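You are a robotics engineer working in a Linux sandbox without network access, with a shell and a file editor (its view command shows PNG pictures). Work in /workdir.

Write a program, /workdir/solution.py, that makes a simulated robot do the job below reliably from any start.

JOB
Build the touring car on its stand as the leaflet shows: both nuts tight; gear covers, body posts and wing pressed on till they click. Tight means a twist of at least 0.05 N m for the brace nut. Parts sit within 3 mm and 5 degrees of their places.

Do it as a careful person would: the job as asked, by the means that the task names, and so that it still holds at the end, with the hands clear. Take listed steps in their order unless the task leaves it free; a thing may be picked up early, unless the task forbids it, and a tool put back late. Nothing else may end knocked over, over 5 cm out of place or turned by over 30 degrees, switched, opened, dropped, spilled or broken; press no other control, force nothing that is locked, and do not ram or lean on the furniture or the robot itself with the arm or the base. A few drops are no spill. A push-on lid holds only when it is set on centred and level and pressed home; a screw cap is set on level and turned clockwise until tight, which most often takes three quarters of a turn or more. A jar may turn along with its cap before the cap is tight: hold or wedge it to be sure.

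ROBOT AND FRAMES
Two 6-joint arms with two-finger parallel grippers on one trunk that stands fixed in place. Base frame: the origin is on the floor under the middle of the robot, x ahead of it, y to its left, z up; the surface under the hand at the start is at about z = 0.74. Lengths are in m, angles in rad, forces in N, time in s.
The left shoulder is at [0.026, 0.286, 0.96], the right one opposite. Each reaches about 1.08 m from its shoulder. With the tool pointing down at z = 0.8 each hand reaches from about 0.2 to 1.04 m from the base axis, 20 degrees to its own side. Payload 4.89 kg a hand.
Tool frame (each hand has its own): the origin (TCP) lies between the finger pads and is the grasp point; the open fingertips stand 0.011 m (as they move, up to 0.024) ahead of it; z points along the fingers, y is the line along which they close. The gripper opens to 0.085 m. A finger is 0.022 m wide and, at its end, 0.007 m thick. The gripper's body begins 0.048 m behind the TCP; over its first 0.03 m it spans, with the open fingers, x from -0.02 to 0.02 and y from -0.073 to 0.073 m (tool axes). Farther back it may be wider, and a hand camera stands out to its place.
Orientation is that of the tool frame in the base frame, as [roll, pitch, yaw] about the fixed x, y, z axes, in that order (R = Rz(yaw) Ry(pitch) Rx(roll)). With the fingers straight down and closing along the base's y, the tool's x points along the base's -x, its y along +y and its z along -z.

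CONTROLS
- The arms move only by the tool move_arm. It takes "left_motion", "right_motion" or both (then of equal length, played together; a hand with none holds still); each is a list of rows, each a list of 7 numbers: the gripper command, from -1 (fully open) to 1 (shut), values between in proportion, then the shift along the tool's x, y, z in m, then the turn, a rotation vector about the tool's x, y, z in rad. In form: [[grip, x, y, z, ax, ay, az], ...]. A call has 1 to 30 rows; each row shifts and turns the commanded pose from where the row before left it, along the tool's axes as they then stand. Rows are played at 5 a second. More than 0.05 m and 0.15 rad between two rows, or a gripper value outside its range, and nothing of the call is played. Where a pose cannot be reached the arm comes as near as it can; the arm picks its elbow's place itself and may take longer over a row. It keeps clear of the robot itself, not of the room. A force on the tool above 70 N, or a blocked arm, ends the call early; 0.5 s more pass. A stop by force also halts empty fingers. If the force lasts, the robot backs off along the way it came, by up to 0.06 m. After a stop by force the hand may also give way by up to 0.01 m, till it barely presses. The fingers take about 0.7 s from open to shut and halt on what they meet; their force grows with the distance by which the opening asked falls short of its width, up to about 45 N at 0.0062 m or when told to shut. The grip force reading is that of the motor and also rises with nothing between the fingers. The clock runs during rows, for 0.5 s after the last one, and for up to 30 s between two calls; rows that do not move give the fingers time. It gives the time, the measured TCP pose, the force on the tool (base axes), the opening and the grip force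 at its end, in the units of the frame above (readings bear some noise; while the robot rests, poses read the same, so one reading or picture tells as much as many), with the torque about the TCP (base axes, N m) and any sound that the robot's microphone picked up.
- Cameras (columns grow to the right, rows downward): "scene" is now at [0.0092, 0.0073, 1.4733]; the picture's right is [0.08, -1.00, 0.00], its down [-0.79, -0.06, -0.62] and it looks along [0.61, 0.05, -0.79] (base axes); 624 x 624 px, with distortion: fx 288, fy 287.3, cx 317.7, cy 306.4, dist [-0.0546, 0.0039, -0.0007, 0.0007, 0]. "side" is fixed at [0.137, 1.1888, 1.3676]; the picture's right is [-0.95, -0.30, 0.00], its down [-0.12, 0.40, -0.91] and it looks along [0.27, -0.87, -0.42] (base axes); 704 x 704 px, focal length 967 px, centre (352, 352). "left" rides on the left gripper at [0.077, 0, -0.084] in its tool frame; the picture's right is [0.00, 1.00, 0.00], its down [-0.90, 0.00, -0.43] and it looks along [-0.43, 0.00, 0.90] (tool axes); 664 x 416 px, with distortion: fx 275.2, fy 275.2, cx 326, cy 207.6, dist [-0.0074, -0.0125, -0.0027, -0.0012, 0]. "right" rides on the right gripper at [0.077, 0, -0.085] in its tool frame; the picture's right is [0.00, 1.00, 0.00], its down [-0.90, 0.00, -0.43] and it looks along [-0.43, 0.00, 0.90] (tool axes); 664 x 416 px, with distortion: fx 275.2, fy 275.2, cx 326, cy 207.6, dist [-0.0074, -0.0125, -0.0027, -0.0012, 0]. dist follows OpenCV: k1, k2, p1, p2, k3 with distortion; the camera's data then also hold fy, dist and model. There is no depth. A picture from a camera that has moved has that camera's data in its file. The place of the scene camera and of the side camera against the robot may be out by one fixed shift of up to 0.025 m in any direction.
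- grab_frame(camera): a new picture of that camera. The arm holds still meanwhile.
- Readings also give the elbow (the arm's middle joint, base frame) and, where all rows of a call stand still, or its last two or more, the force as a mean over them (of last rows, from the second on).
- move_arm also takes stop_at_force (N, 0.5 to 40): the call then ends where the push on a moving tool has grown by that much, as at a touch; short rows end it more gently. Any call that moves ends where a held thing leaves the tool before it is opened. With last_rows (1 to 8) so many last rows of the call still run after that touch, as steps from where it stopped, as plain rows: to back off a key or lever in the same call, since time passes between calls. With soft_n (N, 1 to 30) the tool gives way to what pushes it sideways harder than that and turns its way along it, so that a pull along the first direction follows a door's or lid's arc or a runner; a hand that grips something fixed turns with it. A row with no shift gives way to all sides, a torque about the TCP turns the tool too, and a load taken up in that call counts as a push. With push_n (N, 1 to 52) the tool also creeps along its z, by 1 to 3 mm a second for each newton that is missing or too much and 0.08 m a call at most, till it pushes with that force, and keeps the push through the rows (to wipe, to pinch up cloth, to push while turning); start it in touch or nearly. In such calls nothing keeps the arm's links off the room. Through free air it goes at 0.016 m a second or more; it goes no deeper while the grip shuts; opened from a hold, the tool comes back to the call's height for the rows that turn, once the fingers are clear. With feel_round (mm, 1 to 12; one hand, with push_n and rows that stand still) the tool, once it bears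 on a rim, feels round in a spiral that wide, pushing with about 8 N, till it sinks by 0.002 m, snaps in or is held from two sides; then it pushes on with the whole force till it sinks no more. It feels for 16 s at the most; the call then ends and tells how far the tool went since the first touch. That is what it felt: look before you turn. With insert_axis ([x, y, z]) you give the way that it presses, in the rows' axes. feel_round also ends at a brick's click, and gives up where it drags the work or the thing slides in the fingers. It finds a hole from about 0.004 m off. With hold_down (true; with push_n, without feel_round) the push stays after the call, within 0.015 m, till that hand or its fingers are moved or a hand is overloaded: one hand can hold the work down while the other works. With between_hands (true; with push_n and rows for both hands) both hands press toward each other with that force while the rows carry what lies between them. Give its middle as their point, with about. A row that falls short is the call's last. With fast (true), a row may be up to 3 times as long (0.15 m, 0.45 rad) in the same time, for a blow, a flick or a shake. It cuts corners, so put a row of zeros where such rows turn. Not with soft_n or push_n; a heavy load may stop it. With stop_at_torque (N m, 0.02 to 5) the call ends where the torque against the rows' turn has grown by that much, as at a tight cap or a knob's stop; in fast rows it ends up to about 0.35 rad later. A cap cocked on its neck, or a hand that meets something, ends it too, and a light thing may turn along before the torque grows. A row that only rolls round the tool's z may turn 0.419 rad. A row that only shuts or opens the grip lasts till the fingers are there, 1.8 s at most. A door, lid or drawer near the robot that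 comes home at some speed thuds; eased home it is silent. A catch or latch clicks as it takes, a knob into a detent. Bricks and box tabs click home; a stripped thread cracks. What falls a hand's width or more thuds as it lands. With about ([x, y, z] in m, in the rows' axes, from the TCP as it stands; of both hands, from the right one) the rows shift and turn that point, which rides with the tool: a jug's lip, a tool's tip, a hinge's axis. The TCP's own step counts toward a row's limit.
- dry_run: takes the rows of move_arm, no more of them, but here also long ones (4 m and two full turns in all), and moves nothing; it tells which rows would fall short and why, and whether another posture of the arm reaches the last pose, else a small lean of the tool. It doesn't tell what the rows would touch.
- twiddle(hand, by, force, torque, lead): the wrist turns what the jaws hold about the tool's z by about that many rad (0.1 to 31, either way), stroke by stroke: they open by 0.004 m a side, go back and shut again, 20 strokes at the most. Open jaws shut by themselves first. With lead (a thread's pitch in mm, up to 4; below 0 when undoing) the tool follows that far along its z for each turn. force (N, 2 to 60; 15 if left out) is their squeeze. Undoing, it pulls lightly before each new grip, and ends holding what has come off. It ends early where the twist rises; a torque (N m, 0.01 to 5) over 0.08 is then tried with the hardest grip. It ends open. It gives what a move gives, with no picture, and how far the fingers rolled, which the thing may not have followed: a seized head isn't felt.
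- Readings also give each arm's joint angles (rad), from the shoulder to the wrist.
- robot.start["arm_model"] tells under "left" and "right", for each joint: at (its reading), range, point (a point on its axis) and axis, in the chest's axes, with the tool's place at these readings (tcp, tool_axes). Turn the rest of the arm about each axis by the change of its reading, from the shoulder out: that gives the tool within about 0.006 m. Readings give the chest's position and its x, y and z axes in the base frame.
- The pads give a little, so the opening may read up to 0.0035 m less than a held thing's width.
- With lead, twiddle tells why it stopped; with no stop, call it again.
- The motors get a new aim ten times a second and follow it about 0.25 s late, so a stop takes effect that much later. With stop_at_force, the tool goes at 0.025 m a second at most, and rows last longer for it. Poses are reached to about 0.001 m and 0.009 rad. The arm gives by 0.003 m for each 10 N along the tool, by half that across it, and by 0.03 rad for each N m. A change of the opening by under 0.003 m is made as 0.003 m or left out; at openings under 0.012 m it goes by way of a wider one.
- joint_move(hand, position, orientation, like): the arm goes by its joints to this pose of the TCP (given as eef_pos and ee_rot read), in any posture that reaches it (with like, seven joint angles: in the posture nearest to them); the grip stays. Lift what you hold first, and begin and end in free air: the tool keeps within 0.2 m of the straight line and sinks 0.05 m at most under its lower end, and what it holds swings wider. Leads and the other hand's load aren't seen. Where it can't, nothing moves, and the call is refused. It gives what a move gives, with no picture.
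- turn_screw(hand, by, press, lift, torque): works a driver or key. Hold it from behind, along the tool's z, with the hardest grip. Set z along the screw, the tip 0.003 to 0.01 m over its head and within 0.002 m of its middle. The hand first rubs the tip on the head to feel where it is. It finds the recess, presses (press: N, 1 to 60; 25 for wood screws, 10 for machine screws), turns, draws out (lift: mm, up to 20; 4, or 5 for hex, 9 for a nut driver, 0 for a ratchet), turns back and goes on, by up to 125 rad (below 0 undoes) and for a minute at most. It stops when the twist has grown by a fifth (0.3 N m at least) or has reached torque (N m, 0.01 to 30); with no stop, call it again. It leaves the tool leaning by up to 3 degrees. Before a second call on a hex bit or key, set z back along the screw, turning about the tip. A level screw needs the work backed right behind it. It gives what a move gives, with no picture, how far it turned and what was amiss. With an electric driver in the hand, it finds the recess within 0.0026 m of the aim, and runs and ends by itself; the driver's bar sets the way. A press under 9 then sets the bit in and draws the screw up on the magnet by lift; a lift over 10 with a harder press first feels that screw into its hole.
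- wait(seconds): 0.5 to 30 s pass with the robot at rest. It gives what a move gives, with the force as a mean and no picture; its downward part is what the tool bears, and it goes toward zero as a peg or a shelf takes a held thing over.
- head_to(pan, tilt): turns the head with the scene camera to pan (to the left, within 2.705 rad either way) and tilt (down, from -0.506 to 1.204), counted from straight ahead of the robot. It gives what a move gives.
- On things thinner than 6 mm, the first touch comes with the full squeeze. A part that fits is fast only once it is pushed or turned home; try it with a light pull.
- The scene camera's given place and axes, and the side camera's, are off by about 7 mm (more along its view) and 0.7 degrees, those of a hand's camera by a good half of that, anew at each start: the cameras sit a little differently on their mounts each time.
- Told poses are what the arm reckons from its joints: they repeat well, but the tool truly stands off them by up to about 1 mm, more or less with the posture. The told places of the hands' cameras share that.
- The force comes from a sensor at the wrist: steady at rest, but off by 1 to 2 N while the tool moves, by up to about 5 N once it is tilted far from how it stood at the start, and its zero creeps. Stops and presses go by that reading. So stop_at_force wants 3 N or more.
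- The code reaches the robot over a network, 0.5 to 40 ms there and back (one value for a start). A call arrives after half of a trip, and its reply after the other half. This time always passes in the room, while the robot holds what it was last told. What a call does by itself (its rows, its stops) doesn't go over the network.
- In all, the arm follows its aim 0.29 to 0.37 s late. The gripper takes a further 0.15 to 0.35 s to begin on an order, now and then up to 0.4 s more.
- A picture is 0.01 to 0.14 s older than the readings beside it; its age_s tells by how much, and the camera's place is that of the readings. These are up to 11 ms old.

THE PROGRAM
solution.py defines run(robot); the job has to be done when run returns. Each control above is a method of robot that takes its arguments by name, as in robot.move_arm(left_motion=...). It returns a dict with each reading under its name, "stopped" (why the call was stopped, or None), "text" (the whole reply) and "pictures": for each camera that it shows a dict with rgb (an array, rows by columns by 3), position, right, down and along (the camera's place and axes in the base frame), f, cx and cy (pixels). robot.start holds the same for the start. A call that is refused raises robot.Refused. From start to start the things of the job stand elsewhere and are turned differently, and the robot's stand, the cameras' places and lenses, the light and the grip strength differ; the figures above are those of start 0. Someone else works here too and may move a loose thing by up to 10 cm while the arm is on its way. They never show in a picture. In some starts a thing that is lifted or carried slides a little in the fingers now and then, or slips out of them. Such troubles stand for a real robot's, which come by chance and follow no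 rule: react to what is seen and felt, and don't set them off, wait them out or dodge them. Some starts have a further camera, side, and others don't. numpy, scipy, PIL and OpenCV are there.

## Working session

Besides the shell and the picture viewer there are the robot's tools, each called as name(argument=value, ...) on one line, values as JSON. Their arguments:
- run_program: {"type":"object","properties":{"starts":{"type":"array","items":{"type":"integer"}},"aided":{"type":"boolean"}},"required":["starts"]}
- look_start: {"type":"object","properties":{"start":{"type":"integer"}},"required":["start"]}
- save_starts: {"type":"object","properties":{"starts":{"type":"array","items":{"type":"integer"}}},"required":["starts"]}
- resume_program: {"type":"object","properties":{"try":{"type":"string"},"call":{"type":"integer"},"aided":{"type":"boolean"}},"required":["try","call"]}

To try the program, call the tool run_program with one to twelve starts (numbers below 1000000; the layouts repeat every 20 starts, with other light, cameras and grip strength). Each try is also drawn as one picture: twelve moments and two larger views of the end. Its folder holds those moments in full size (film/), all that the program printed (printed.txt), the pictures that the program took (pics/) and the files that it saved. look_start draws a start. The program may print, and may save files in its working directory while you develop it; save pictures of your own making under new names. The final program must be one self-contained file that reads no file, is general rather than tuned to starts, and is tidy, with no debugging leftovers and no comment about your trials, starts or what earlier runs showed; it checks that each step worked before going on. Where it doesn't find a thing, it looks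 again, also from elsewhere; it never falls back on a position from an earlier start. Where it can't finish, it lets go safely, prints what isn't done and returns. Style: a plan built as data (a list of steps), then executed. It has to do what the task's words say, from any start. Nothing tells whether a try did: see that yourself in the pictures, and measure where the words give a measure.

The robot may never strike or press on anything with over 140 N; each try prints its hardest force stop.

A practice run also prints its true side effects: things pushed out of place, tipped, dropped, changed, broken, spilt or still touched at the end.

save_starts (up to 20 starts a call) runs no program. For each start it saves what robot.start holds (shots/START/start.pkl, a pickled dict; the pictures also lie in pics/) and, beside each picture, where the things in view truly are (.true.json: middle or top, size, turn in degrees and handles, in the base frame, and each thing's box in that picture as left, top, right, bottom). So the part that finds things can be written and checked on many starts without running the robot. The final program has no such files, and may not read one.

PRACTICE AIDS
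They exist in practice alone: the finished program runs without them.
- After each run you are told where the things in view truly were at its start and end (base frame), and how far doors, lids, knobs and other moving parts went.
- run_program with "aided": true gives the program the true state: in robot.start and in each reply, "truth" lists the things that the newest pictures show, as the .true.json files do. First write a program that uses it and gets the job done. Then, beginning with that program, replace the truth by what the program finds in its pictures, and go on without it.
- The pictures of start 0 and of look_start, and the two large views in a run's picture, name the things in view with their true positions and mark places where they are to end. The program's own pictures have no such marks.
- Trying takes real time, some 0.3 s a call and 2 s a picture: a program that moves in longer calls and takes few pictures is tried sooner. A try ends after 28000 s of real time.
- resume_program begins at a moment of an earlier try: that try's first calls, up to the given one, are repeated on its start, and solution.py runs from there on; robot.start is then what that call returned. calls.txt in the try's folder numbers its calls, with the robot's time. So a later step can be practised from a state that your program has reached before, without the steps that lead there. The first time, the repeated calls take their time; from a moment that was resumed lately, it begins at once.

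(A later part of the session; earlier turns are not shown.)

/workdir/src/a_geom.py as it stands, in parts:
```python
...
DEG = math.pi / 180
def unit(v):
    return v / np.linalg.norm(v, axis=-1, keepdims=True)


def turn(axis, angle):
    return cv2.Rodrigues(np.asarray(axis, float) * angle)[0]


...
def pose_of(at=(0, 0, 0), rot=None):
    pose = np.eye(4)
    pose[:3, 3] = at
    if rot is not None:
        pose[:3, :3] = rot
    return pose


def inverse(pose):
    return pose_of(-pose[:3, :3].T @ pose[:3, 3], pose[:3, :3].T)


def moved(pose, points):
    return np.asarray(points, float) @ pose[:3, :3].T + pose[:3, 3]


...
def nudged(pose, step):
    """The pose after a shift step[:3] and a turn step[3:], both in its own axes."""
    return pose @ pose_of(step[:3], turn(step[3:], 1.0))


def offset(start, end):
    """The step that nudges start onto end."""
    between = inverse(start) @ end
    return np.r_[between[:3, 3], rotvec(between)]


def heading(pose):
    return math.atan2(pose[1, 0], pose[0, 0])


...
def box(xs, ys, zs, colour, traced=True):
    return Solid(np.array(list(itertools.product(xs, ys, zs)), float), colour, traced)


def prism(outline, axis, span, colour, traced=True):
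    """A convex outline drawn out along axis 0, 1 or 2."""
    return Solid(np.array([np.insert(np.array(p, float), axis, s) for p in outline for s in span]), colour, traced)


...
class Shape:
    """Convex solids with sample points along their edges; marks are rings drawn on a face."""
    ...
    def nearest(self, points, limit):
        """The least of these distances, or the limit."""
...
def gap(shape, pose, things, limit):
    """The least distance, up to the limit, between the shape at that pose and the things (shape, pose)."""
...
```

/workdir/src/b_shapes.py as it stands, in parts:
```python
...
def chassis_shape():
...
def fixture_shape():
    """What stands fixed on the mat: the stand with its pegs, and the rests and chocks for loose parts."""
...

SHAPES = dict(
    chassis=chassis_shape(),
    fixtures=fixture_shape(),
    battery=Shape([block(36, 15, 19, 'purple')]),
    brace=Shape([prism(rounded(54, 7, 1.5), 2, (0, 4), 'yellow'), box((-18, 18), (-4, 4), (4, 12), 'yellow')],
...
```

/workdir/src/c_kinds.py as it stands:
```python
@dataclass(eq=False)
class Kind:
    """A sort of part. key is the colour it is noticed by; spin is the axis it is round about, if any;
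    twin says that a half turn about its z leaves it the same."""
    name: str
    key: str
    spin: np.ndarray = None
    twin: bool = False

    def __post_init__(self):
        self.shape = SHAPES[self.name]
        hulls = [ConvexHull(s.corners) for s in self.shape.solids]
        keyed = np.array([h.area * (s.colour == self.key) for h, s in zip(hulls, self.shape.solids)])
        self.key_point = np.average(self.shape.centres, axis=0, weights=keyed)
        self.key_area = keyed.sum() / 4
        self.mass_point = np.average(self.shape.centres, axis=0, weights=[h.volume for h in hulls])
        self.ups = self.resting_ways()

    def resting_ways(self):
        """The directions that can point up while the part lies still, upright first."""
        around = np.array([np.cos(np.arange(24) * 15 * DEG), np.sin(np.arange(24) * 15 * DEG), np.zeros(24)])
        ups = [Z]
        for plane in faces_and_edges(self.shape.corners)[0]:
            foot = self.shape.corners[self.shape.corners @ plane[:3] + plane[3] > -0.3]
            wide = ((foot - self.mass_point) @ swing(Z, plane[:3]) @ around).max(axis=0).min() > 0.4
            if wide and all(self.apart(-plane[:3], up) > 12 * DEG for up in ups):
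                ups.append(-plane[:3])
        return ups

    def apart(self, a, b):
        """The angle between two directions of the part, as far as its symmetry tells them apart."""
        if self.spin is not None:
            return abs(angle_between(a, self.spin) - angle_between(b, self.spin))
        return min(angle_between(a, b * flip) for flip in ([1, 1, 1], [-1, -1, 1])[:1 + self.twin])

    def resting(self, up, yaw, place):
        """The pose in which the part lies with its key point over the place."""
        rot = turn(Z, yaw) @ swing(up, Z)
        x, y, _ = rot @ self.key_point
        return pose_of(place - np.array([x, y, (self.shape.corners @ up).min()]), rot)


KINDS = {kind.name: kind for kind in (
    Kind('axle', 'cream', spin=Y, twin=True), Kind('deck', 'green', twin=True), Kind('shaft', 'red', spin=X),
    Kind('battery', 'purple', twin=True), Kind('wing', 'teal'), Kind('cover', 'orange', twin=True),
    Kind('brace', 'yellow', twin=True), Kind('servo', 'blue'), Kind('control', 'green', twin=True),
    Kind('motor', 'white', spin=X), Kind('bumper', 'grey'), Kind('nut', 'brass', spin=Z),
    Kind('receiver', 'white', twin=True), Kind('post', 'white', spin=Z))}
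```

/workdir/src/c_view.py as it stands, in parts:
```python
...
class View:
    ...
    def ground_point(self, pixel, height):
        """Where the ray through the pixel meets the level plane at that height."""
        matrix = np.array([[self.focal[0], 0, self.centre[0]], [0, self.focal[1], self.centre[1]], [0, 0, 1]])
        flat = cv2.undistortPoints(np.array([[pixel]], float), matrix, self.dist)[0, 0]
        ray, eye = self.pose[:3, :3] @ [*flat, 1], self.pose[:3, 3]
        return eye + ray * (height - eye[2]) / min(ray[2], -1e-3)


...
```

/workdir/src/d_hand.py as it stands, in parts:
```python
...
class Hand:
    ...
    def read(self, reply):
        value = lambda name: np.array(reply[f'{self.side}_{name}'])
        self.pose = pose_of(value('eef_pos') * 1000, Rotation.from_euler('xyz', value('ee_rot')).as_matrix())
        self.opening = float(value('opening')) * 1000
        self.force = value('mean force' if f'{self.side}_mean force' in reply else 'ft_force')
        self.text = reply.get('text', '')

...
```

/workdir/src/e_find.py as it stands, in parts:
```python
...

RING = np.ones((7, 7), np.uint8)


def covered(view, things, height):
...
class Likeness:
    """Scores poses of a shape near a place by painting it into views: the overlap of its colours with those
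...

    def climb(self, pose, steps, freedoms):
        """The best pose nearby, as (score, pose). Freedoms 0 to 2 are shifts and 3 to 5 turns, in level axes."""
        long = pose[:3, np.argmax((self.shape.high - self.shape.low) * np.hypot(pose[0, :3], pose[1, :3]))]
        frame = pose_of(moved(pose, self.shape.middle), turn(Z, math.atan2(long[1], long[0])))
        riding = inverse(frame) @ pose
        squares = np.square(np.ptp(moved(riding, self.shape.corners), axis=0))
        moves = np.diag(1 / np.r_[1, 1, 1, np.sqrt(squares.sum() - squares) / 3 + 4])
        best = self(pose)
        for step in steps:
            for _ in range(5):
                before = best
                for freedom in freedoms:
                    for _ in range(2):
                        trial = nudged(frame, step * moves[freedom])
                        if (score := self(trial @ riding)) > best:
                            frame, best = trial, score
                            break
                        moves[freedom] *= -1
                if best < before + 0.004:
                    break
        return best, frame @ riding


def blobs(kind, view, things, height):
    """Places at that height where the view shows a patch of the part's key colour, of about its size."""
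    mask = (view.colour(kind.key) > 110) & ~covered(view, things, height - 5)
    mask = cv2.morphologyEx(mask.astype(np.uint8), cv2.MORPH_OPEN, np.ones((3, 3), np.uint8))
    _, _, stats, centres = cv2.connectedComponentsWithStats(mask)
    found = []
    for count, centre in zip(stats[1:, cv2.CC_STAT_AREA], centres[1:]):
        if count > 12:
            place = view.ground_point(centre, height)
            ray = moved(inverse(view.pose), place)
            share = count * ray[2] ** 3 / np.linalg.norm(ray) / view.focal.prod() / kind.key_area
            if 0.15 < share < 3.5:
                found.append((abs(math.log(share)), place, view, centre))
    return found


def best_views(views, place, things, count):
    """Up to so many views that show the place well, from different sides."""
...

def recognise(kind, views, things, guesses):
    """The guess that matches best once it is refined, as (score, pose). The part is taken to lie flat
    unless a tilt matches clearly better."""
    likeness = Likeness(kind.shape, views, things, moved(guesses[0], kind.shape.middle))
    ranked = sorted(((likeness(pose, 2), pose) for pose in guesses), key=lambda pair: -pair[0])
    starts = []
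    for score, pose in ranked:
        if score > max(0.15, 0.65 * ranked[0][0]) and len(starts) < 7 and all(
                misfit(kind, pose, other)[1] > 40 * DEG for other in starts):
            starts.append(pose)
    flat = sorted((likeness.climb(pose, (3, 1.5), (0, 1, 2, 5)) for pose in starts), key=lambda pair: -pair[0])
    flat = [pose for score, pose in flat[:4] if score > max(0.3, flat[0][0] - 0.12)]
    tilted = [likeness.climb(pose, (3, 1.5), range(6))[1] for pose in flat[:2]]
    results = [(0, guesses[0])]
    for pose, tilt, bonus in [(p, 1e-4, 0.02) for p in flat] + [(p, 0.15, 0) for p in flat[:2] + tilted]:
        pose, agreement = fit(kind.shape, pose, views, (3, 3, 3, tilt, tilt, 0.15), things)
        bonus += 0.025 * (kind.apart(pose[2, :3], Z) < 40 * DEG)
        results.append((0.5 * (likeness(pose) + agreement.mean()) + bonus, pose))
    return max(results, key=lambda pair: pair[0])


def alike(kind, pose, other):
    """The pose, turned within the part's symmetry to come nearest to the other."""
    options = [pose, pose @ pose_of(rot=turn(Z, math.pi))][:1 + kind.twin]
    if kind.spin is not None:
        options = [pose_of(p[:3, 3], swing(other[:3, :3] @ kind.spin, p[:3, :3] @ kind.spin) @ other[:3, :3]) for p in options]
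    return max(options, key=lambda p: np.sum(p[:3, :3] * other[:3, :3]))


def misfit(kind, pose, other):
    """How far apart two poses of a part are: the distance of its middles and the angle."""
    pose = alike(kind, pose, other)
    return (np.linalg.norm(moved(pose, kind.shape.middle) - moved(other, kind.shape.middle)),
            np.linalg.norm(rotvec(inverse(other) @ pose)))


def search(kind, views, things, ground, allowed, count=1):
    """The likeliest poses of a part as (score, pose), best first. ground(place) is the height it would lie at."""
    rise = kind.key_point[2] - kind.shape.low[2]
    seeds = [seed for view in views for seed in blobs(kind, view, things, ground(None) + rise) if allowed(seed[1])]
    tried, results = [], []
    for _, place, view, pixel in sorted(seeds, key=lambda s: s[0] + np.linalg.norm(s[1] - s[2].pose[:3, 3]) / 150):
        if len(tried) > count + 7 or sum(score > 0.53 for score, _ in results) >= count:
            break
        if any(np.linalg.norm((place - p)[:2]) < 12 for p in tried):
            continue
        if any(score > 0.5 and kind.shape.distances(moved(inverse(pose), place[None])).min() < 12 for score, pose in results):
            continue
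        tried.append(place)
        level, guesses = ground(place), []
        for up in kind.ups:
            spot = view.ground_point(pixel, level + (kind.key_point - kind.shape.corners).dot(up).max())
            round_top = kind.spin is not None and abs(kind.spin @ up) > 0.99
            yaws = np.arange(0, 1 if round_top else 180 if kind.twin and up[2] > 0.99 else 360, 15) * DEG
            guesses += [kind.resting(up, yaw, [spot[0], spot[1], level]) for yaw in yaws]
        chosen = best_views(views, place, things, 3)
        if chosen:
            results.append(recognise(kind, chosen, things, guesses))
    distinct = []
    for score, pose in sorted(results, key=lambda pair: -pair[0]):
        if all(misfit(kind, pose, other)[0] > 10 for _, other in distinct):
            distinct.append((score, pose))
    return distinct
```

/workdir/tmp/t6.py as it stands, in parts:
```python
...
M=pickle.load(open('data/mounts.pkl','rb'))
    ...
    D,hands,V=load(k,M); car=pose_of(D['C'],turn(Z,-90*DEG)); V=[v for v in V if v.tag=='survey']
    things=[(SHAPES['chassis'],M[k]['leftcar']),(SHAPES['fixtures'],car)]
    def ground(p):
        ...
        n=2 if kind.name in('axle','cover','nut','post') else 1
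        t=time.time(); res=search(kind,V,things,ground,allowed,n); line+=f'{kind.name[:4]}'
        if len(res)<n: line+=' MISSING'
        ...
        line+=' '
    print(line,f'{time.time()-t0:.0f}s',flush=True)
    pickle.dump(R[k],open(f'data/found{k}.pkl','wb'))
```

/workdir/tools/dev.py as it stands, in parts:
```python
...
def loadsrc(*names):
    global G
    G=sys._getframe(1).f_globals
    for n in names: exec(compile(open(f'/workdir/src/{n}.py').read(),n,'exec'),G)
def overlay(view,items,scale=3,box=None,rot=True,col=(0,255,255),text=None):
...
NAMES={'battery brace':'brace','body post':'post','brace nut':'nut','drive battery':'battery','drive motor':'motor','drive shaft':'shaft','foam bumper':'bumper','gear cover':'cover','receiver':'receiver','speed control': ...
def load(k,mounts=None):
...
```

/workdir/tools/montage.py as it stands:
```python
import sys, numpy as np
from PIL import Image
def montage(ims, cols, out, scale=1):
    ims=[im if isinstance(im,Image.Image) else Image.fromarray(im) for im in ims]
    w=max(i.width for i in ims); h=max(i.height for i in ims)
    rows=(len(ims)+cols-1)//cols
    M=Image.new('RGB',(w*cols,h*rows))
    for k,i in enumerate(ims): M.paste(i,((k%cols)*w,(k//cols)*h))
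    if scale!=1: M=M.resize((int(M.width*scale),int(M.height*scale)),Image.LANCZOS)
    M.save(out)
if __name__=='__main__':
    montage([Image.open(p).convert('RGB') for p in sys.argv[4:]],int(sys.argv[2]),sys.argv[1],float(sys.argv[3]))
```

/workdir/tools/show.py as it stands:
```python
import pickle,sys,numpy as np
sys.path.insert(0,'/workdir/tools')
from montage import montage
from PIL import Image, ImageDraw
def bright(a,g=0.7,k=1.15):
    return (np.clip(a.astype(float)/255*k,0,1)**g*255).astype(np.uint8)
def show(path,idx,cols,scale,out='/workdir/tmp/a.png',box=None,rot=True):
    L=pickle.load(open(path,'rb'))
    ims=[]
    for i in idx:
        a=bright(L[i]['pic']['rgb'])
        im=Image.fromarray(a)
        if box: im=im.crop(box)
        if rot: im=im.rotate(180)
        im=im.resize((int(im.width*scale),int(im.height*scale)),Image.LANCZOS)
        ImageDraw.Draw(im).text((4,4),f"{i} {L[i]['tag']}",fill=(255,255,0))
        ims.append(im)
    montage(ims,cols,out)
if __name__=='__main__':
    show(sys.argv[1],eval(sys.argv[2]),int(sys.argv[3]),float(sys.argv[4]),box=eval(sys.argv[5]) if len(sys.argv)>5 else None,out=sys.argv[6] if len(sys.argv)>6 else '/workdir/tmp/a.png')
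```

View /workdir/tmp/a.png

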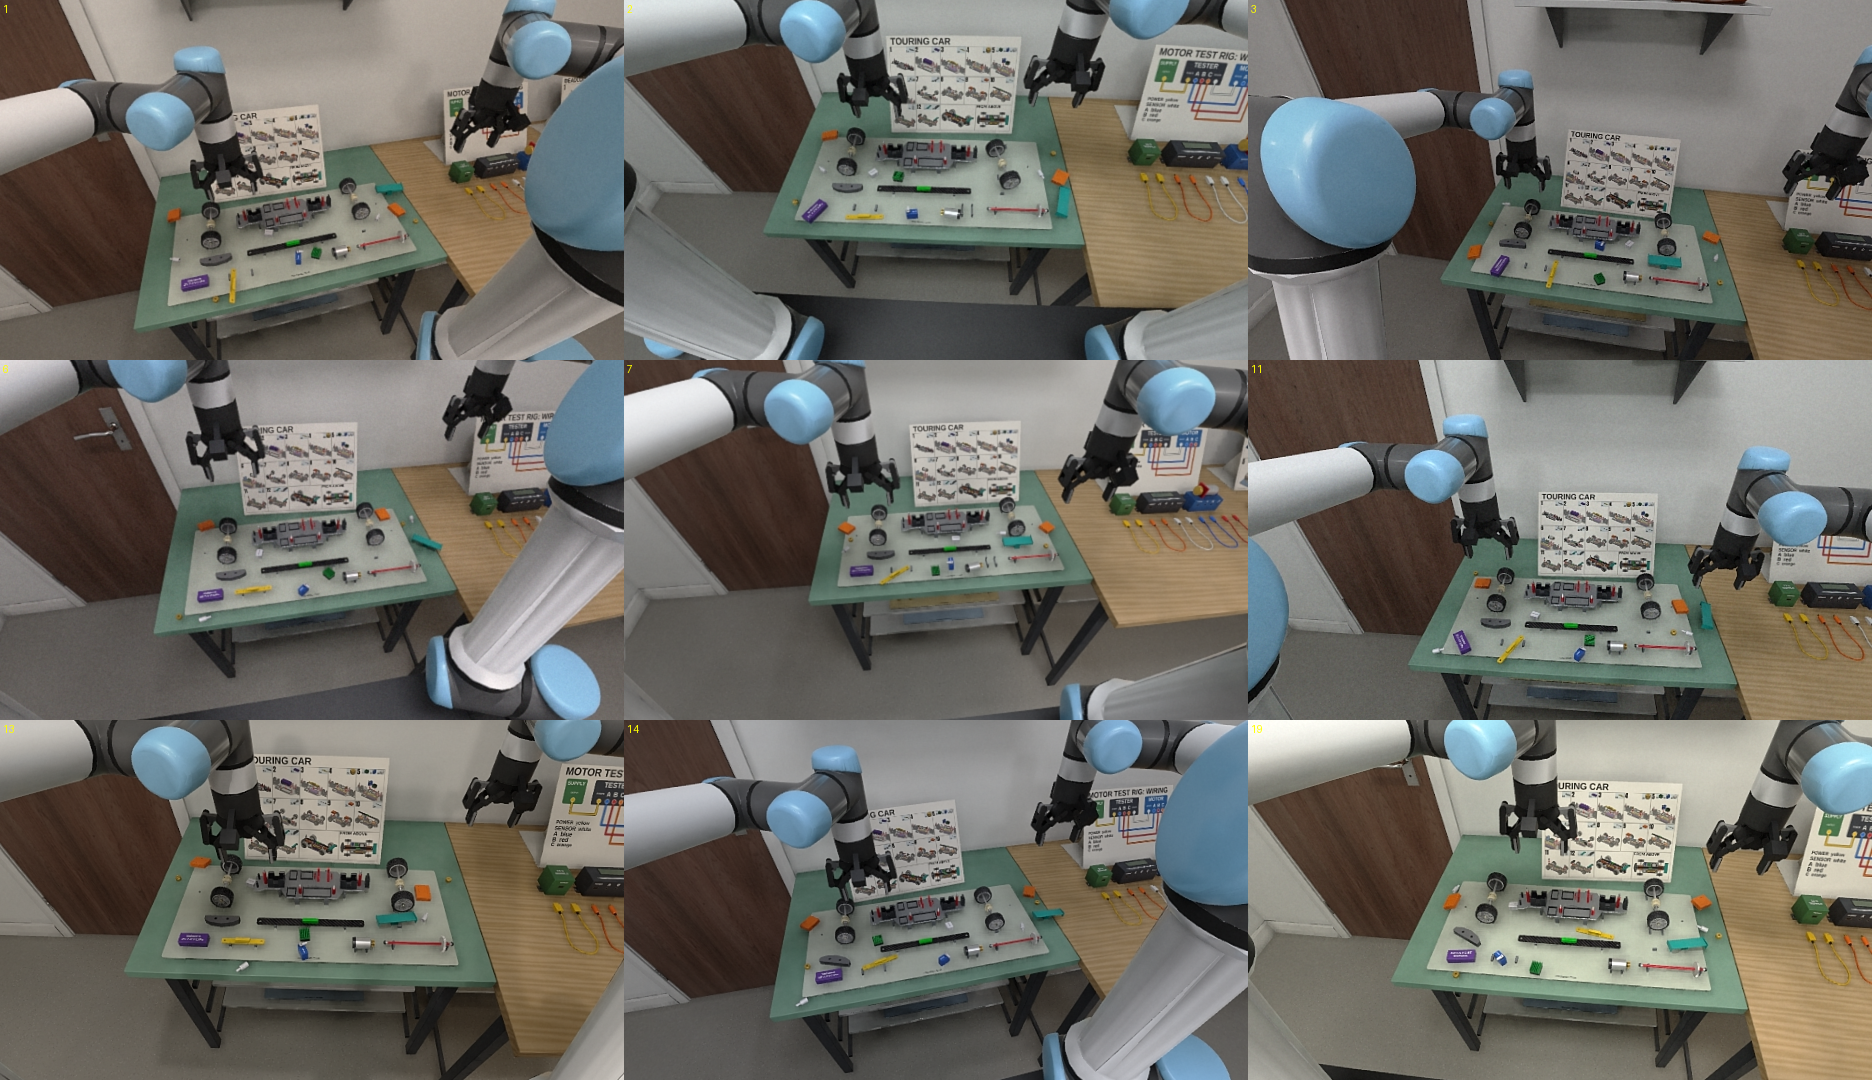

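```bash
cd /workdir; python - <<'E'
p='src/b_shapes.py'; s=open(p).read()
s=s.replace('''SHAPES = dict(
    chassis=chassis_shape(),
    fixtures=fixture_shape(),
''','''CHASSIS, FIXTURES = chassis_shape(), fixture_shape()
MAT = box((-352, 352), (-245, 92), (-8, 0), 'grey', traced=False)
ROOM = Shape([MAT, box((-900, 1500), (-700, 400), (-60, -8), 'green', traced=False),  # table
              prism([(122, -8), (240, 208), (340, -8)], 0, (-168, 168), 'white'),  # leaflet
              box((-900, 1500), (380, 500), (-8, 900), 'white', traced=False),  # wall
              box((-400, 400), (200, 380), (480, 900), 'grey', traced=False),  # shelf
              box((545, 1500), (-60, 380), (-8, 70), 'grey', traced=False),  # the next table's things
              box((545, 1500), (120, 380), (70, 250), 'white', traced=False)], spacing=8)

SHAPES = dict(
''')
open(p,'w').write(s)
p='src/c_kinds.py'; s=open(p).read()
s+='''

@dataclass(eq=False)
class Part:
    """One part. Its pose is in the base frame while it is loose and in the car's once it is fitted;
    it is None while the part is in a hand or has not been found."""
    kind: Kind
    pose: np.ndarray = None
    fitted: bool = False


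class Bench:
    """What is known of the workplace. The mat's frame is the car's, but stays put when the chassis shifts."""

    def __init__(self, car):
        self.car = car
        self.mat = pose_of(car[:3, 3], turn(Z, heading(car)))
        self.parts = [Part(kind) for kind in KINDS.values() for _ in range(kind.count)]

    def things(self, but=None):
        """The shapes on the mat with their poses."""
        return [(CHASSIS, self.car), (FIXTURES, self.mat)] + [
            (part.kind.shape, self.car @ part.pose if part.fitted else part.pose)
            for part in self.parts if part.pose is not None and part is not but]

    def obstacles(self, but=None):
        return [(ROOM, self.mat)] + self.things(but)

    def level(self, points):
        """The height of the mat or the table under the points."""
        low, high = MAT.corners.min(axis=0), MAT.corners.max(axis=0)
        local = moved(inverse(self.mat), points)
        return self.mat[2, 3] + low[2] * ((local < low + 4) | (local > high - 4))[..., :2].any(axis=-1)

    def holds(self, place):
        """Whether a part of the kit can lie there."""
        x, y, _ = moved(inverse(self.mat), place)
        return abs(x) < 530 and -300 < y < (125 if abs(x) < 175 else 260)
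'''
s=s.replace("    twin: bool = False\n","    twin: bool = False\n    count: int = 1\n")
s=s.replace("Kind('axle', 'cream', spin=Y, twin=True)","Kind('axle', 'cream', spin=Y, twin=True, count=2)").replace("Kind('cover', 'orange', twin=True)","Kind('cover', 'orange', twin=True, count=2)").replace("Kind('nut', 'brass', spin=Z)","Kind('nut', 'brass', spin=Z, count=2)").replace("Kind('post', 'white', spin=Z)","Kind('post', 'white', spin=Z, count=2)")
open(p,'w').write(s)

p='src/e_find.py'; s=open(p).read()
a=s.index('def recognise'); b=s.index('def alike')
s=s[:a]+'''def resting_guesses(kind, view, pixel, level):
    """All the ways in which the part can lie at that level with its key colour at the pixel."""
    guesses = []
    for up in kind.ups:
        x, y, _ = view.ground_point(pixel, level + (kind.key_point - kind.shape.corners).dot(up).max())
        round_top = kind.spin is not None and abs(kind.spin @ up) > 0.99
        yaws = np.arange(0, 1 if round_top else 180 if kind.twin and abs(up[2]) > 0.99 else 360, 15) * DEG
        guesses += [kind.resting(up, yaw, [x, y, level]) for yaw in yaws]
    return guesses


def recognise(kind, views, bench, things, guesses):
    """The guess that matches best once it is refined, as (score, pose). The part is taken to lie in one of
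    its resting ways, upright above all, unless another pose matches clearly better."""
    likeness = Likeness(kind.shape, views, things, moved(guesses[0], kind.shape.middle))
    ranked = sorted(((likeness(pose, 2), pose) for pose in guesses), key=lambda pair: -pair[0])
    starts = []
    for score, pose in ranked:
        kin = [other for other in starts if kind.apart(pose[2, :3], other[2, :3]) < 5 * DEG]
        if (score > max(0.15, (0.7 if kin else 0.55) * ranked[0][0]) and len(kin) < 2 + 2 * (len(starts) < 6)
                and all(misfit(kind, pose, other)[1] > 40 * DEG for other in kin)):
            starts.append(pose)
    flat = sorted((likeness.climb(pose, (3, 1.5), (0, 1, 2, 5)) for pose in starts), key=lambda pair: -pair[0])
    flat = [pose for rank, (score, pose) in enumerate(flat) if score > max(0.3, flat[0][0] - 0.16)
            and (rank < 3 or all(kind.apart(pose[2, :3], other[2, :3]) > 5 * DEG for _, other in flat[:rank]))]
    tilted = flat[:2] + [pose for pose in flat[2:] if pose[2, 2] > 0.99][:1]
    tilted += [likeness.climb(pose, (3, 1.5), range(6))[1] for pose in tilted]
    fits = [fit(kind.shape, pose, views, (3, 3, 3, tilt, tilt, 0.15), things)
            for poses, tilt in ((flat, 1e-4), (tilted, 0.15)) for pose in poses]
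    results, edges = [(0, guesses[0])], max([len(agreement) for _, agreement in fits], default=1)
    for pose, agreement in fits:
        corners, up = moved(pose, kind.shape.corners), pose[2, :3]
        score = 0.5 * (likeness(pose) + 0.3 + (agreement - 0.3).sum() / edges)
        score += 0.02 * any(kind.apart(up, rest) < 0.3 * DEG for rest in kind.ups) + 0.025 * (kind.apart(up, Z) < 40 * DEG)
        results.append((score - 0.02 * max(0, (bench.level(corners) - corners[:, 2]).max() - 1.5), pose))
    return max(results, key=lambda pair: pair[0])


'''+s[b:]
a=s.index('def search')
s=s[:a]+'''def search(kind, views, bench, things, count=1, raised=0):
    """The likeliest poses of a part among the things as (score, pose), best first. raised is how far over
    the mat it is expected to lie."""
    height = bench.mat[2, 3] + raised + kind.key_point[2] - kind.shape.low[2]
    seeds = [seed for view in views for seed in blobs(kind, view, things, height) if bench.holds(seed[1])]
    tried, results = [], []
    for _, place, view, pixel in sorted(seeds, key=lambda s: s[0] + np.linalg.norm(s[1] - s[2].pose[:3, 3]) / 150):
        if len(tried) > count + 7 or sum(score > SURE for score, _ in results) >= count:
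            break
        explained = any(score > LIKELY and kind.shape.nearest(moved(inverse(pose), place[None]), 12) < 12
                        for score, pose in results)
        if not explained and all(np.linalg.norm(place - other) > 12 for other in tried):
            tried.append(place)
            if chosen := best_views(views, place, things, 3):
                guesses = resting_guesses(kind, view, pixel, bench.level(place) + raised)
                results.append(recognise(kind, chosen, bench, things, guesses))
    distinct = []
    for score, pose in sorted(results, key=lambda pair: -pair[0]):
        if all(misfit(kind, pose, other)[0] > 10 for _, other in distinct):
            distinct.append((score, pose))
    return distinct
'''
s=s.replace("RING = np.ones((7, 7), np.uint8)\n","RING = np.ones((7, 7), np.uint8)\nLIKELY, SURE = 0.46, 0.55\n")
open(p,'w').write(s)
p='tmp/t6.py'; s=open(p).read()
a=s.index("    things=[(SHAPES"); b=s.index("    t0=time")
s=s[:a]+"    bench=Bench(M[k]['leftcar']); bench.mat,w=fit(FIXTURES,bench.mat,V,(2,2,.5,1e-4,1e-4,.01),[(CHASSIS,bench.car)]); print('mat',offset(car,bench.mat),w.mean().round(2)); things=bench.things()\n"+s[b:]
s=s.replace("search(kind,V,things,ground,allowed,n)","search(kind,V,bench,things,n)")
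open(p,'w').write(s)
E
(OMP_NUM_THREADS=1 python tmp/t6.py "range(0,10)" > tmp/o1.txt 2>&1 &  OMP_NUM_THREADS=1 python tmp/t6.py "range(10,20)" > tmp/o2.txt 2>&1; wait); cat tmp/o1.txt tmp/o2.txt
```

```text
mat [-0.5  -0.45 -0.03 -0.   -0.    0.  ] 0.24
0: axle .55 .51 deck .65 shaf .61 batt .63 wing .71 cove .69 .64 brac .61 serv .63 cont .60 moto .59/.32 bump .72 nut .64 .61 rece .62 post .67 .58  22s
mat [-1.07  0.05 -0.37 -0.    0.    0.  ] 0.32
1: axle .57 .55 deck .76 shaf .62 batt .70!!(e[-1  1  2] tilt180/0 yaw-90/-90) wing .70 cove .71 .69 brac .57!!(e[ 0  4 -3] tilt0/35 yaw-6/174) serv .68 cont .68 moto .61 bump .83 nut .71 .62 rece .70 post .69 .66  21s
mat [-0.01  0.12  0.85 -0.   -0.    0.  ] 0.35
2: axle .54 .49 deck .71 shaf .64 batt .72!!(e[0 0 3] tilt180/0 yaw-30/-30) wing .71 cove .71 .68 brac .69 serv .59 cont .65 moto .59 bump .73 nut .67 .63 rece .67/.22 post .68 .65  24s
mat [ 0.02  1.2  -0.17 -0.   -0.    0.  ] 0.27
3: axle .58 .54 deck .71 shaf .67 batt .69 wing .73 cove .69 .65 brac .74 serv .60 cont .66 moto .66 bump .68 nut .67 .60 rece .66 post .71 .59  22s
mat [-0.8   0.77 -0.34 -0.    0.    0.  ] 0.26
4: axle .52 .50 deck .71 shaf .58 batt .72 wing .71 cove .70 .64 brac .57 serv .61 cont .63 moto .59 bump .74 nut .67 .66 rece .67 post .71 .64  20s
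mat [-1.   -0.01 -0.21 -0.    0.    0.  ] 0.28
5: axle .53 .49!!(e[ 3  1 -3] tilt0/3 yaw90/-90) deck .67 shaf .56 batt .74!!(e[-1  1  3] tilt180/0 yaw178/178) wing .72 cove .69 .65 brac .67 serv .59 cont .69 moto .61 bump .77/.09 nut .70 .69 rece .65 post .67 .65  19s
mat [ 0.82  0.71  0.28 -0.    0.    0.  ] 0.3
6: axle .53!!(e[ 4 -2 -1] tilt0/3 yaw90/-90) .51!!(e[ 3  1 -3] tilt0/3 yaw90/-90) deck .80 shaf .65 batt .69 wing .72 cove .71 .69 brac .57!!(e[ 1 -2 -8] tilt180/0 yaw-90/-90) serv .65 cont .72 moto .67/.33 bump .80 nut .74 .65 rece .71 post .73 .63  17s
mat [-1.18  0.36 -0.28  0.    0.    0.  ] 0.27
7: axle .51 .44!!(e[ 0 -1 -4] tilt0/3 yaw90/-90) deck .70 shaf .61 batt .74 wing .71 cove .67 .66 brac .61 serv .61 cont .65 moto .59 bump .78/.20 nut .70 .68 rece .67 post .65 .63  22s
mat [-0.04 -0.44 -0.8  -0.   -0.    0.  ] 0.33
8: axle .58 .56 deck .70 shaf .64 batt .76 wing .74 cove .71 .66 brac .69 serv .61 cont .70 moto .65 bump .80 nut .71 .69 rece .71!!(e[-1  1 -1] tilt180/0 yaw-28/-28) post .75 .72  20s
mat [0.66 0.8  0.29 0.   0.   0.  ] 0.27
9: axle .57 .56 deck .71 shaf .60 batt .66 wing .76 cove .67 .65 brac .65 serv .61 cont .66 moto .63 bump .73 nut .69 .63 rece .69 post .70 .67  20s
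mat [-0.58  0.48 -0.33 -0.    0.    0.  ] 0.32
10: axle .54 .51 deck .75 shaf .66 batt .78 wing .68 cove .69 .67 brac .71 serv .69 cont .66 moto .65 bump .79 nut .73 .65 rece .72 post .71 .68  18s
mat [-0.02  0.04 -0.45 -0.   -0.    0.  ] 0.33
11: axle .55 .50 deck .74 shaf .58 batt .73 wing .66 cove .71 .66 brac .75 serv .68 cont .66 moto .62 bump .79 nut .69 .68 rece .71 post .65 .65  20s
mat [ 0.04  0.34 -0.13 -0.   -0.    0.  ] 0.35
12: axle .51 .49 deck .69 shaf .65 batt .73 wing .73 cove .70 .70 brac .71 serv .64 cont .69 moto .65 bump .74 nut .72 .62 rece .68 post .67 .61  22s
mat [0.54 0.03 0.03 0.   0.   0.  ] 0.26
13: axle .48 .46 deck .64 shaf .62 batt .66!!(e[0 0 3] tilt180/0 yaw-90/-90) wing .70 cove .67 .64 brac .54 serv .65 cont .67 moto .60 bump .72/.27 nut .64 .59 rece .69 post .69 .60  24s
mat [-0.88  1.31 -0.97 -0.    0.    0.  ] 0.32
14: axle .51 .48 deck .71 shaf .57 batt .76 wing .71 cove .69 .68 brac .72 serv .68 cont .73 moto .68/.33 bump .80 nut .73 .67 rece .69 post .70 .64  21s
mat [ 0.81  0.03 -0.41 -0.   -0.    0.  ] 0.3
15: axle .52 .50 deck .75 shaf .61 batt .75!!(e[-1 -1  2] tilt180/0 yaw13/13) wing .70 cove .70 .69 brac .61 serv .65 cont .66 moto .65 bump .85/.40 nut .73 .71 rece .63 post .72 .64  19s
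mat [ 0.98  0.72 -0.16 -0.   -0.    0.  ] 0.36
16: axle .59 .50 deck .76 shaf .63 batt .76 wing .71 cove .72 .46!!(e[ 6  6 -7] tilt0/12 yaw104/-165) brac .74 serv .71 cont .72 moto .63 bump .85/.36 nut .73 .71 rece .67 post .70 .68  18s
mat [ 0.22 -0.3  -0.09 -0.    0.    0.  ] 0.31
17: axle .49 .47/.37 deck .66 shaf .60 batt .78 wing .68 cove .71 .68 brac .63!!(e[-1  0 -6] tilt0/6 yaw66/-114) serv .64 cont .65 moto .57 bump .75/.30 nut .70 .70 rece .68 post .65 .65  19s
mat [-0.11  0.58  0.02 -0.    0.    0.  ] 0.29
18: axle .51 .50 deck .66 shaf .59 batt .74 wing .66 cove .69 .69 brac .77 serv .63 cont .60 moto .58 bump .80 nut .70 .56 rece .63 post .67 .64  18s
mat [-1.18 -0.48 -0.57 -0.    0.    0.  ] 0.34
19: axle .55 .51 deck .73 shaf .61 batt .75 wing .75 cove .73 .69 brac .75 serv .64 cont .68 moto .62 bump .77/.38 nut .70 .64 rece .72 post .71 .65  20s
```

```bash
cd /workdir; python - <<'E'
p='src/a_geom.py'; s=open(p).read()
a=s.index('def gap')
s=s[:a]+'''def gap(shape, pose, things, limit, enough=0):
    """The least distance, up to the limit, between the shape at that pose and the things (shape, pose).
    An overlap is negative and is measured only until it is deeper than enough."""
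    least = limit
    for other, at in things:
        between, margin = inverse(at) @ pose, max(least, 0)
        corners = moved(between, shape.corners)
        if (corners.min(axis=0) < other.high + margin).all() and (corners.max(axis=0) > other.low - margin).all():
            least = min(least, other.nearest(np.vstack([corners, moved(between, shape.points)]), margin))
            if least >= enough:
                least = min(least, shape.nearest(moved(inverse(between), other.points), max(least, 0)))
            if least < enough:
                break
    return least
'''
open(p,'w').write(s)
p='src/e_find.py'; s=open(p).read()
a=s.index("        corners, up = moved(pose"); b=s.index("    return max(results")
s=s[:a]+'''        up, support = pose[2, :3], gap(kind.shape, pose, [(ROOM, bench.mat)] + things, 4, enough=-5)
        score = 0.5 * (likeness(pose) + 0.3 + (agreement - 0.3).sum() / edges) - 0.02 * max(0, abs(support) - 1.5)
        score += 0.02 * any(kind.apart(up, rest) < 0.3 * DEG for rest in kind.ups) + 0.025 * math.cos(kind.apart(up, Z))
        results.append((score, pose))
'''+s[b:]
open(p,'w').write(s)
p='tmp/t6.py'; s=open(p).read()
s=s.replace("print('mat',offset(car,bench.mat),w.mean().round(2)); ","").replace("    print(line,","    import re; line=' '.join(re.findall(r'^\\d+:|[a-z]+[ .0-9]*!!\\(.*?\\)|[a-z]+[ .0-9]*/\\.[3-9]\\d|axle \\S+ \\S+|\\S+ MISSING',line))\n    print(line,")
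open(p,'w').write(s)
E
(OMP_NUM_THREADS=1 python tmp/t6.py "range(0,10)" > tmp/o1.txt 2>&1 &  OMP_NUM_THREADS=1 python tmp/t6.py "range(10,20)" > tmp/o2.txt 2>&1; wait); cat tmp/o1.txt tmp/o2.txt
cat > tmp/t7.py <<'E'
import sys; sys.path.insert(0,'/workdir/tools')
from dev import *
loadsrc('a_geom','b_shapes','c_kinds','d_hand','c_view','e_find')
M=pickle.load(open('data/mounts.pkl','rb')); ims=[]
for k,name,j in eval(sys.argv[1]):
    D,hands,V=load(k,M); V=[v for v in V if v.tag=='survey']; F=pickle.load(open(f'data/found{k}.pkl','rb')); kind=KINDS[name]
    p=[f[1] for f in F if f[0]==name][j]; c=moved(p,kind.shape.middle)
    vs=best_views(V,c,[],3); b=kind.shape.radius*1.3+4
    print(k,name,c,[np.array(t['centre'])*1e3 for t in D['things'] if NAMES[t['name']]==name])
    for v in vs: ims.append(overlay(v,[(kind.shape,p)],260/b,box=float(b)))
montage(ims,3,'tmp/a.png')
E
OMP_NUM_THREADS=1 python tmp/t7.py "(7,'axle',1),(6,'brace',0)"
```

```text
0: axle .55 .51 20s
1: axle .57 .55 brac .57!!(e[ 0  4 -3] tilt0/35 yaw-6/174) 16s
2: axle .54 .49 17s
3: axle .58 .54 19s
4: axle .52 .50 20s
5: axle .53 .49!!(e[ 3  1 -3] tilt0/3 yaw90/-90) 20s
6: axle .52!!(e[ 4 -2 -1] tilt0/3 yaw90/-90) brac .56!!(e[  4  -1 -11] tilt0/0 yaw90/-90) moto .67/.32 21s
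7: axle .51 .43!!(e[ 0 -1 -4] tilt0/3 yaw90/-90) 19s
8: axle .58 .56 22s
9: axle .57 .56 21s
10: axle .54 .51 18s
11: axle .55 .50 17s
12: axle .51 .49 18s
13: axle .48 .46 batt .65!!(e[ 0  3 -3] tilt0/0 yaw90/-90) nut .64 .58!!(e[-1 -1 -2] tilt0/180 yaw21/173) 20s
14: axle .51 .48 18s
15: axle .52 .50 bump .85/.41 20s
16: axle .59 .50 cove .72 .46!!(e[ 6  6 -7] tilt0/12 yaw104/-165) bump .85/.36 23s
17: axle .49 .47/.18 brac .61!!(e[-1  0 -6] tilt0/6 yaw66/-114) 18s
18: axle .51 .50 23s
19: axle .55 .51 bump .77/.36 21s
7 axle [832.46 131.89 774.4 ] [array([832., 133., 778.]), array([ 832., -351.,  778.])]
6 brace [488.74 106.29 751.33] [array([485., 107., 762.])]
```

View /workdir/tmp/a.png

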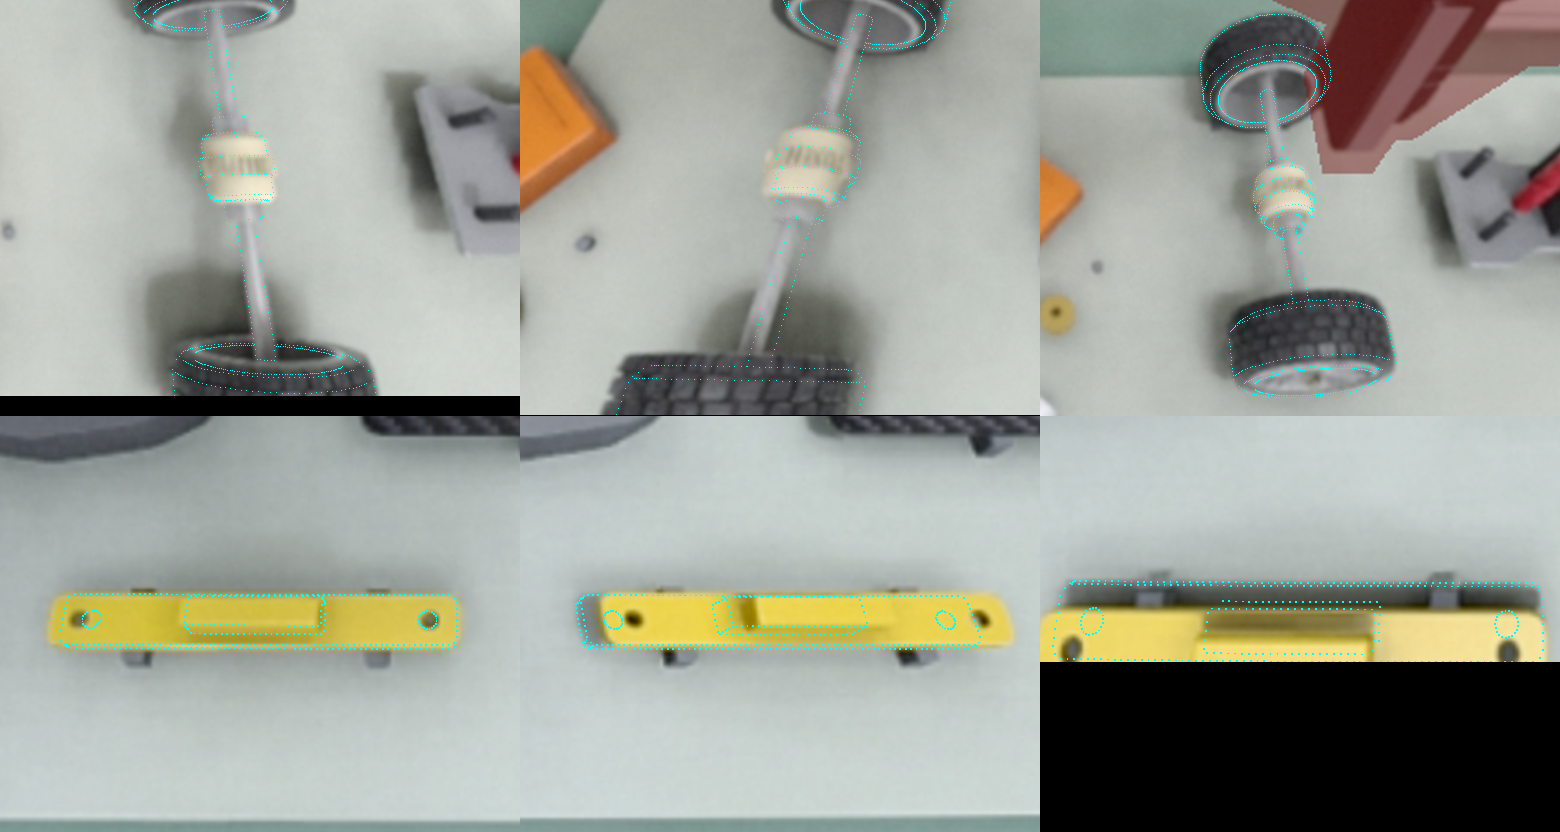

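```bash
cd /workdir; python - <<'E'
p='src/e_find.py'; s=open(p).read()
a=s.index('    def climb'); b=s.index('def blobs')
s=s[:a]+'''    def climb(self, pose, steps, freedoms, axes=None):
        """The best pose nearby, as (score, pose). Freedoms 0 to 2 are shifts along the axes (level ones unless
        given), 3 to 5 turns about them, and 6 is the shift along the first view's ray."""
        if axes is None:
            long = pose[:3, np.argmax((self.shape.high - self.shape.low) * np.hypot(pose[0, :3], pose[1, :3]))]
            axes = turn(Z, math.atan2(long[1], long[0]))
        frame = pose_of(moved(pose, self.shape.middle), axes)
        riding = inverse(frame) @ pose
        squares = np.square(np.ptp(moved(riding, self.shape.corners), axis=0))
        ray = unit(moved(inverse(frame), self.views[0][0].pose[:3, 3]))
        moves = np.vstack([np.diag(1 / np.r_[1, 1, 1, np.sqrt(squares.sum() - squares) / 3 + 4]), np.r_[1.5 * ray, 0, 0, 0]])
        best = self(pose)
        for step in steps:
            for _ in range(6):
                before = best
                for freedom in freedoms:
                    for _ in range(2):
                        trial = nudged(frame, step * moves[freedom])
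                        if (score := self(trial @ riding)) > best:
                            frame, best = trial, score
                            break
                        moves[freedom] *= -1
                if best < before + 0.004:
                    break
        return best, frame @ riding


'''+s[b:]
a=s.index("    flat = sorted((likeness.climb"); b=s.index("    results, edges")
s=s[:a]+'''    flat = sorted((likeness.climb(pose, (3, 1.5), (0, 1, 5)) for pose in starts), key=lambda pair: -pair[0])
    flat = [pose for rank, (score, pose) in enumerate(flat) if score > max(0.25, flat[0][0] - 0.16)
            and (rank < 3 or all(kind.apart(pose[2, :3], other[2, :3]) > 5 * DEG for _, other in flat[:rank]))]
    chosen = flat[:2] + [pose for pose in flat[2:] if pose[2, 2] > 0.99][:1]
    raised = [likeness.climb(pose, (4, 2), (6, 0, 1, 5))[1] for pose in chosen]
    tilted = [likeness.climb(pose, (3, 1.5), (3, 4, 6, 0, 1, 5))[1] for pose in raised]
    fits = [fit(kind.shape, pose, views, (3, 3, 3, tilt, tilt, 0.15), things)
            for poses, tilt in ((flat + raised, 1e-4), (chosen + tilted, 0.15)) for pose in poses]
'''+s[b:]
open(p,'w').write(s)
E
(OMP_NUM_THREADS=1 python tmp/t6.py "range(0,10)" > tmp/o1.txt 2>&1 &  OMP_NUM_THREADS=1 python tmp/t6.py "range(10,20)" > tmp/o2.txt 2>&1; wait); cat tmp/o1.txt tmp/o2.txt
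```

```text
0: axle .55 .52 post .59 .55!!(e[-1 -1  2] tilt6/90 yaw-25/172) 24s
1: axle .57 .55 post .66 .47!!(e[-2 -1  2] tilt11/90 yaw47/155) 28s
2: axle .54 .49 rece .67/.30 20s
3: axle .58 .54 21s
4: axle .52 .49 22s
5: axle .53 .49!!(e[ 3  1 -3] tilt0/3 yaw90/-90) bump .77/.42 21s
6: axle .55 .52!!(e[ 4 -2 -1] tilt0/3 yaw90/-90) moto .67/.38 21s
7: axle .51 .43!!(e[ 0 -1 -4] tilt0/3 yaw90/-90) bump .78/.30 23s
8: axle .58 .56 nut .69 .60!!(e[ 0  8 -6] tilt0/0 yaw36/-108) 21s
9: axle .57 .56 nut .69 .64!!(e[-1  2  2] tilt45/55 yaw-69/-154) 23s
10: axle .53 .51 19s
11: axle .55 .50 19s
12: axle .51 .49 21s
13: axle .48 .46 nut .64 .58!!(e[-1 -1 -1] tilt0/180 yaw21/173) 20s
14: axle .52 .48 moto .67/.33 20s
15: axle .52 .50 bump .85/.35 22s
16: axle .59 .50 cove .72 .46!!(e[ 6  6 -7] tilt0/12 yaw104/-165) bump .85/.40 24s
17: axle .49 .47/.25 brac .60!!(e[ 1  2 -4] tilt5/6 yaw66/-114) bump .75/.38 post .65 .43!!(e[-1  7 -6] tilt90/90 yaw142/142) 27s
18: axle .51 .50 21s
19: axle .55 .50 bump .77/.37 21s
```

```bash
cd /workdir; sed -i 's/260\/b/130\/b/; s/montage(ims,3/montage(ims,6/' tmp/t7.py; OMP_NUM_THREADS=1 python tmp/t7.py "(0,'post',1),(1,'post',1),(17,'post',1),(8,'nut',1),(13,'nut',1),(17,'brace',0),(5,'axle',1),(9,'nut',1)"
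```

```text
0 post [655.77 451.93 756.42] [array([657., 453., 754.])]
1 post [634.76 245.05 756.29] [array([637., 246., 754.])]
17 post [720.13 414.78 748.25] [array([721., 408., 754.])]
8 nut [517.69 412.89 747.51] [array([518., 405., 754.]), array([ 683., -356.,  746.])]
13 nut [769.18 442.91 744.53] [array([770., 444., 746.]), array([ 787., -357.,  746.])]
17 brace [517.52 217.63 756.06] [array([517., 216., 760.])]
5 axle [ 684.8  -350.11  774.69] [array([682., 133., 778.]), array([ 682., -351.,  778.])]
9 nut [ 739.59 -380.48  749.97] [array([812., 369., 746.]), array([ 741., -382.,  748.])]
```

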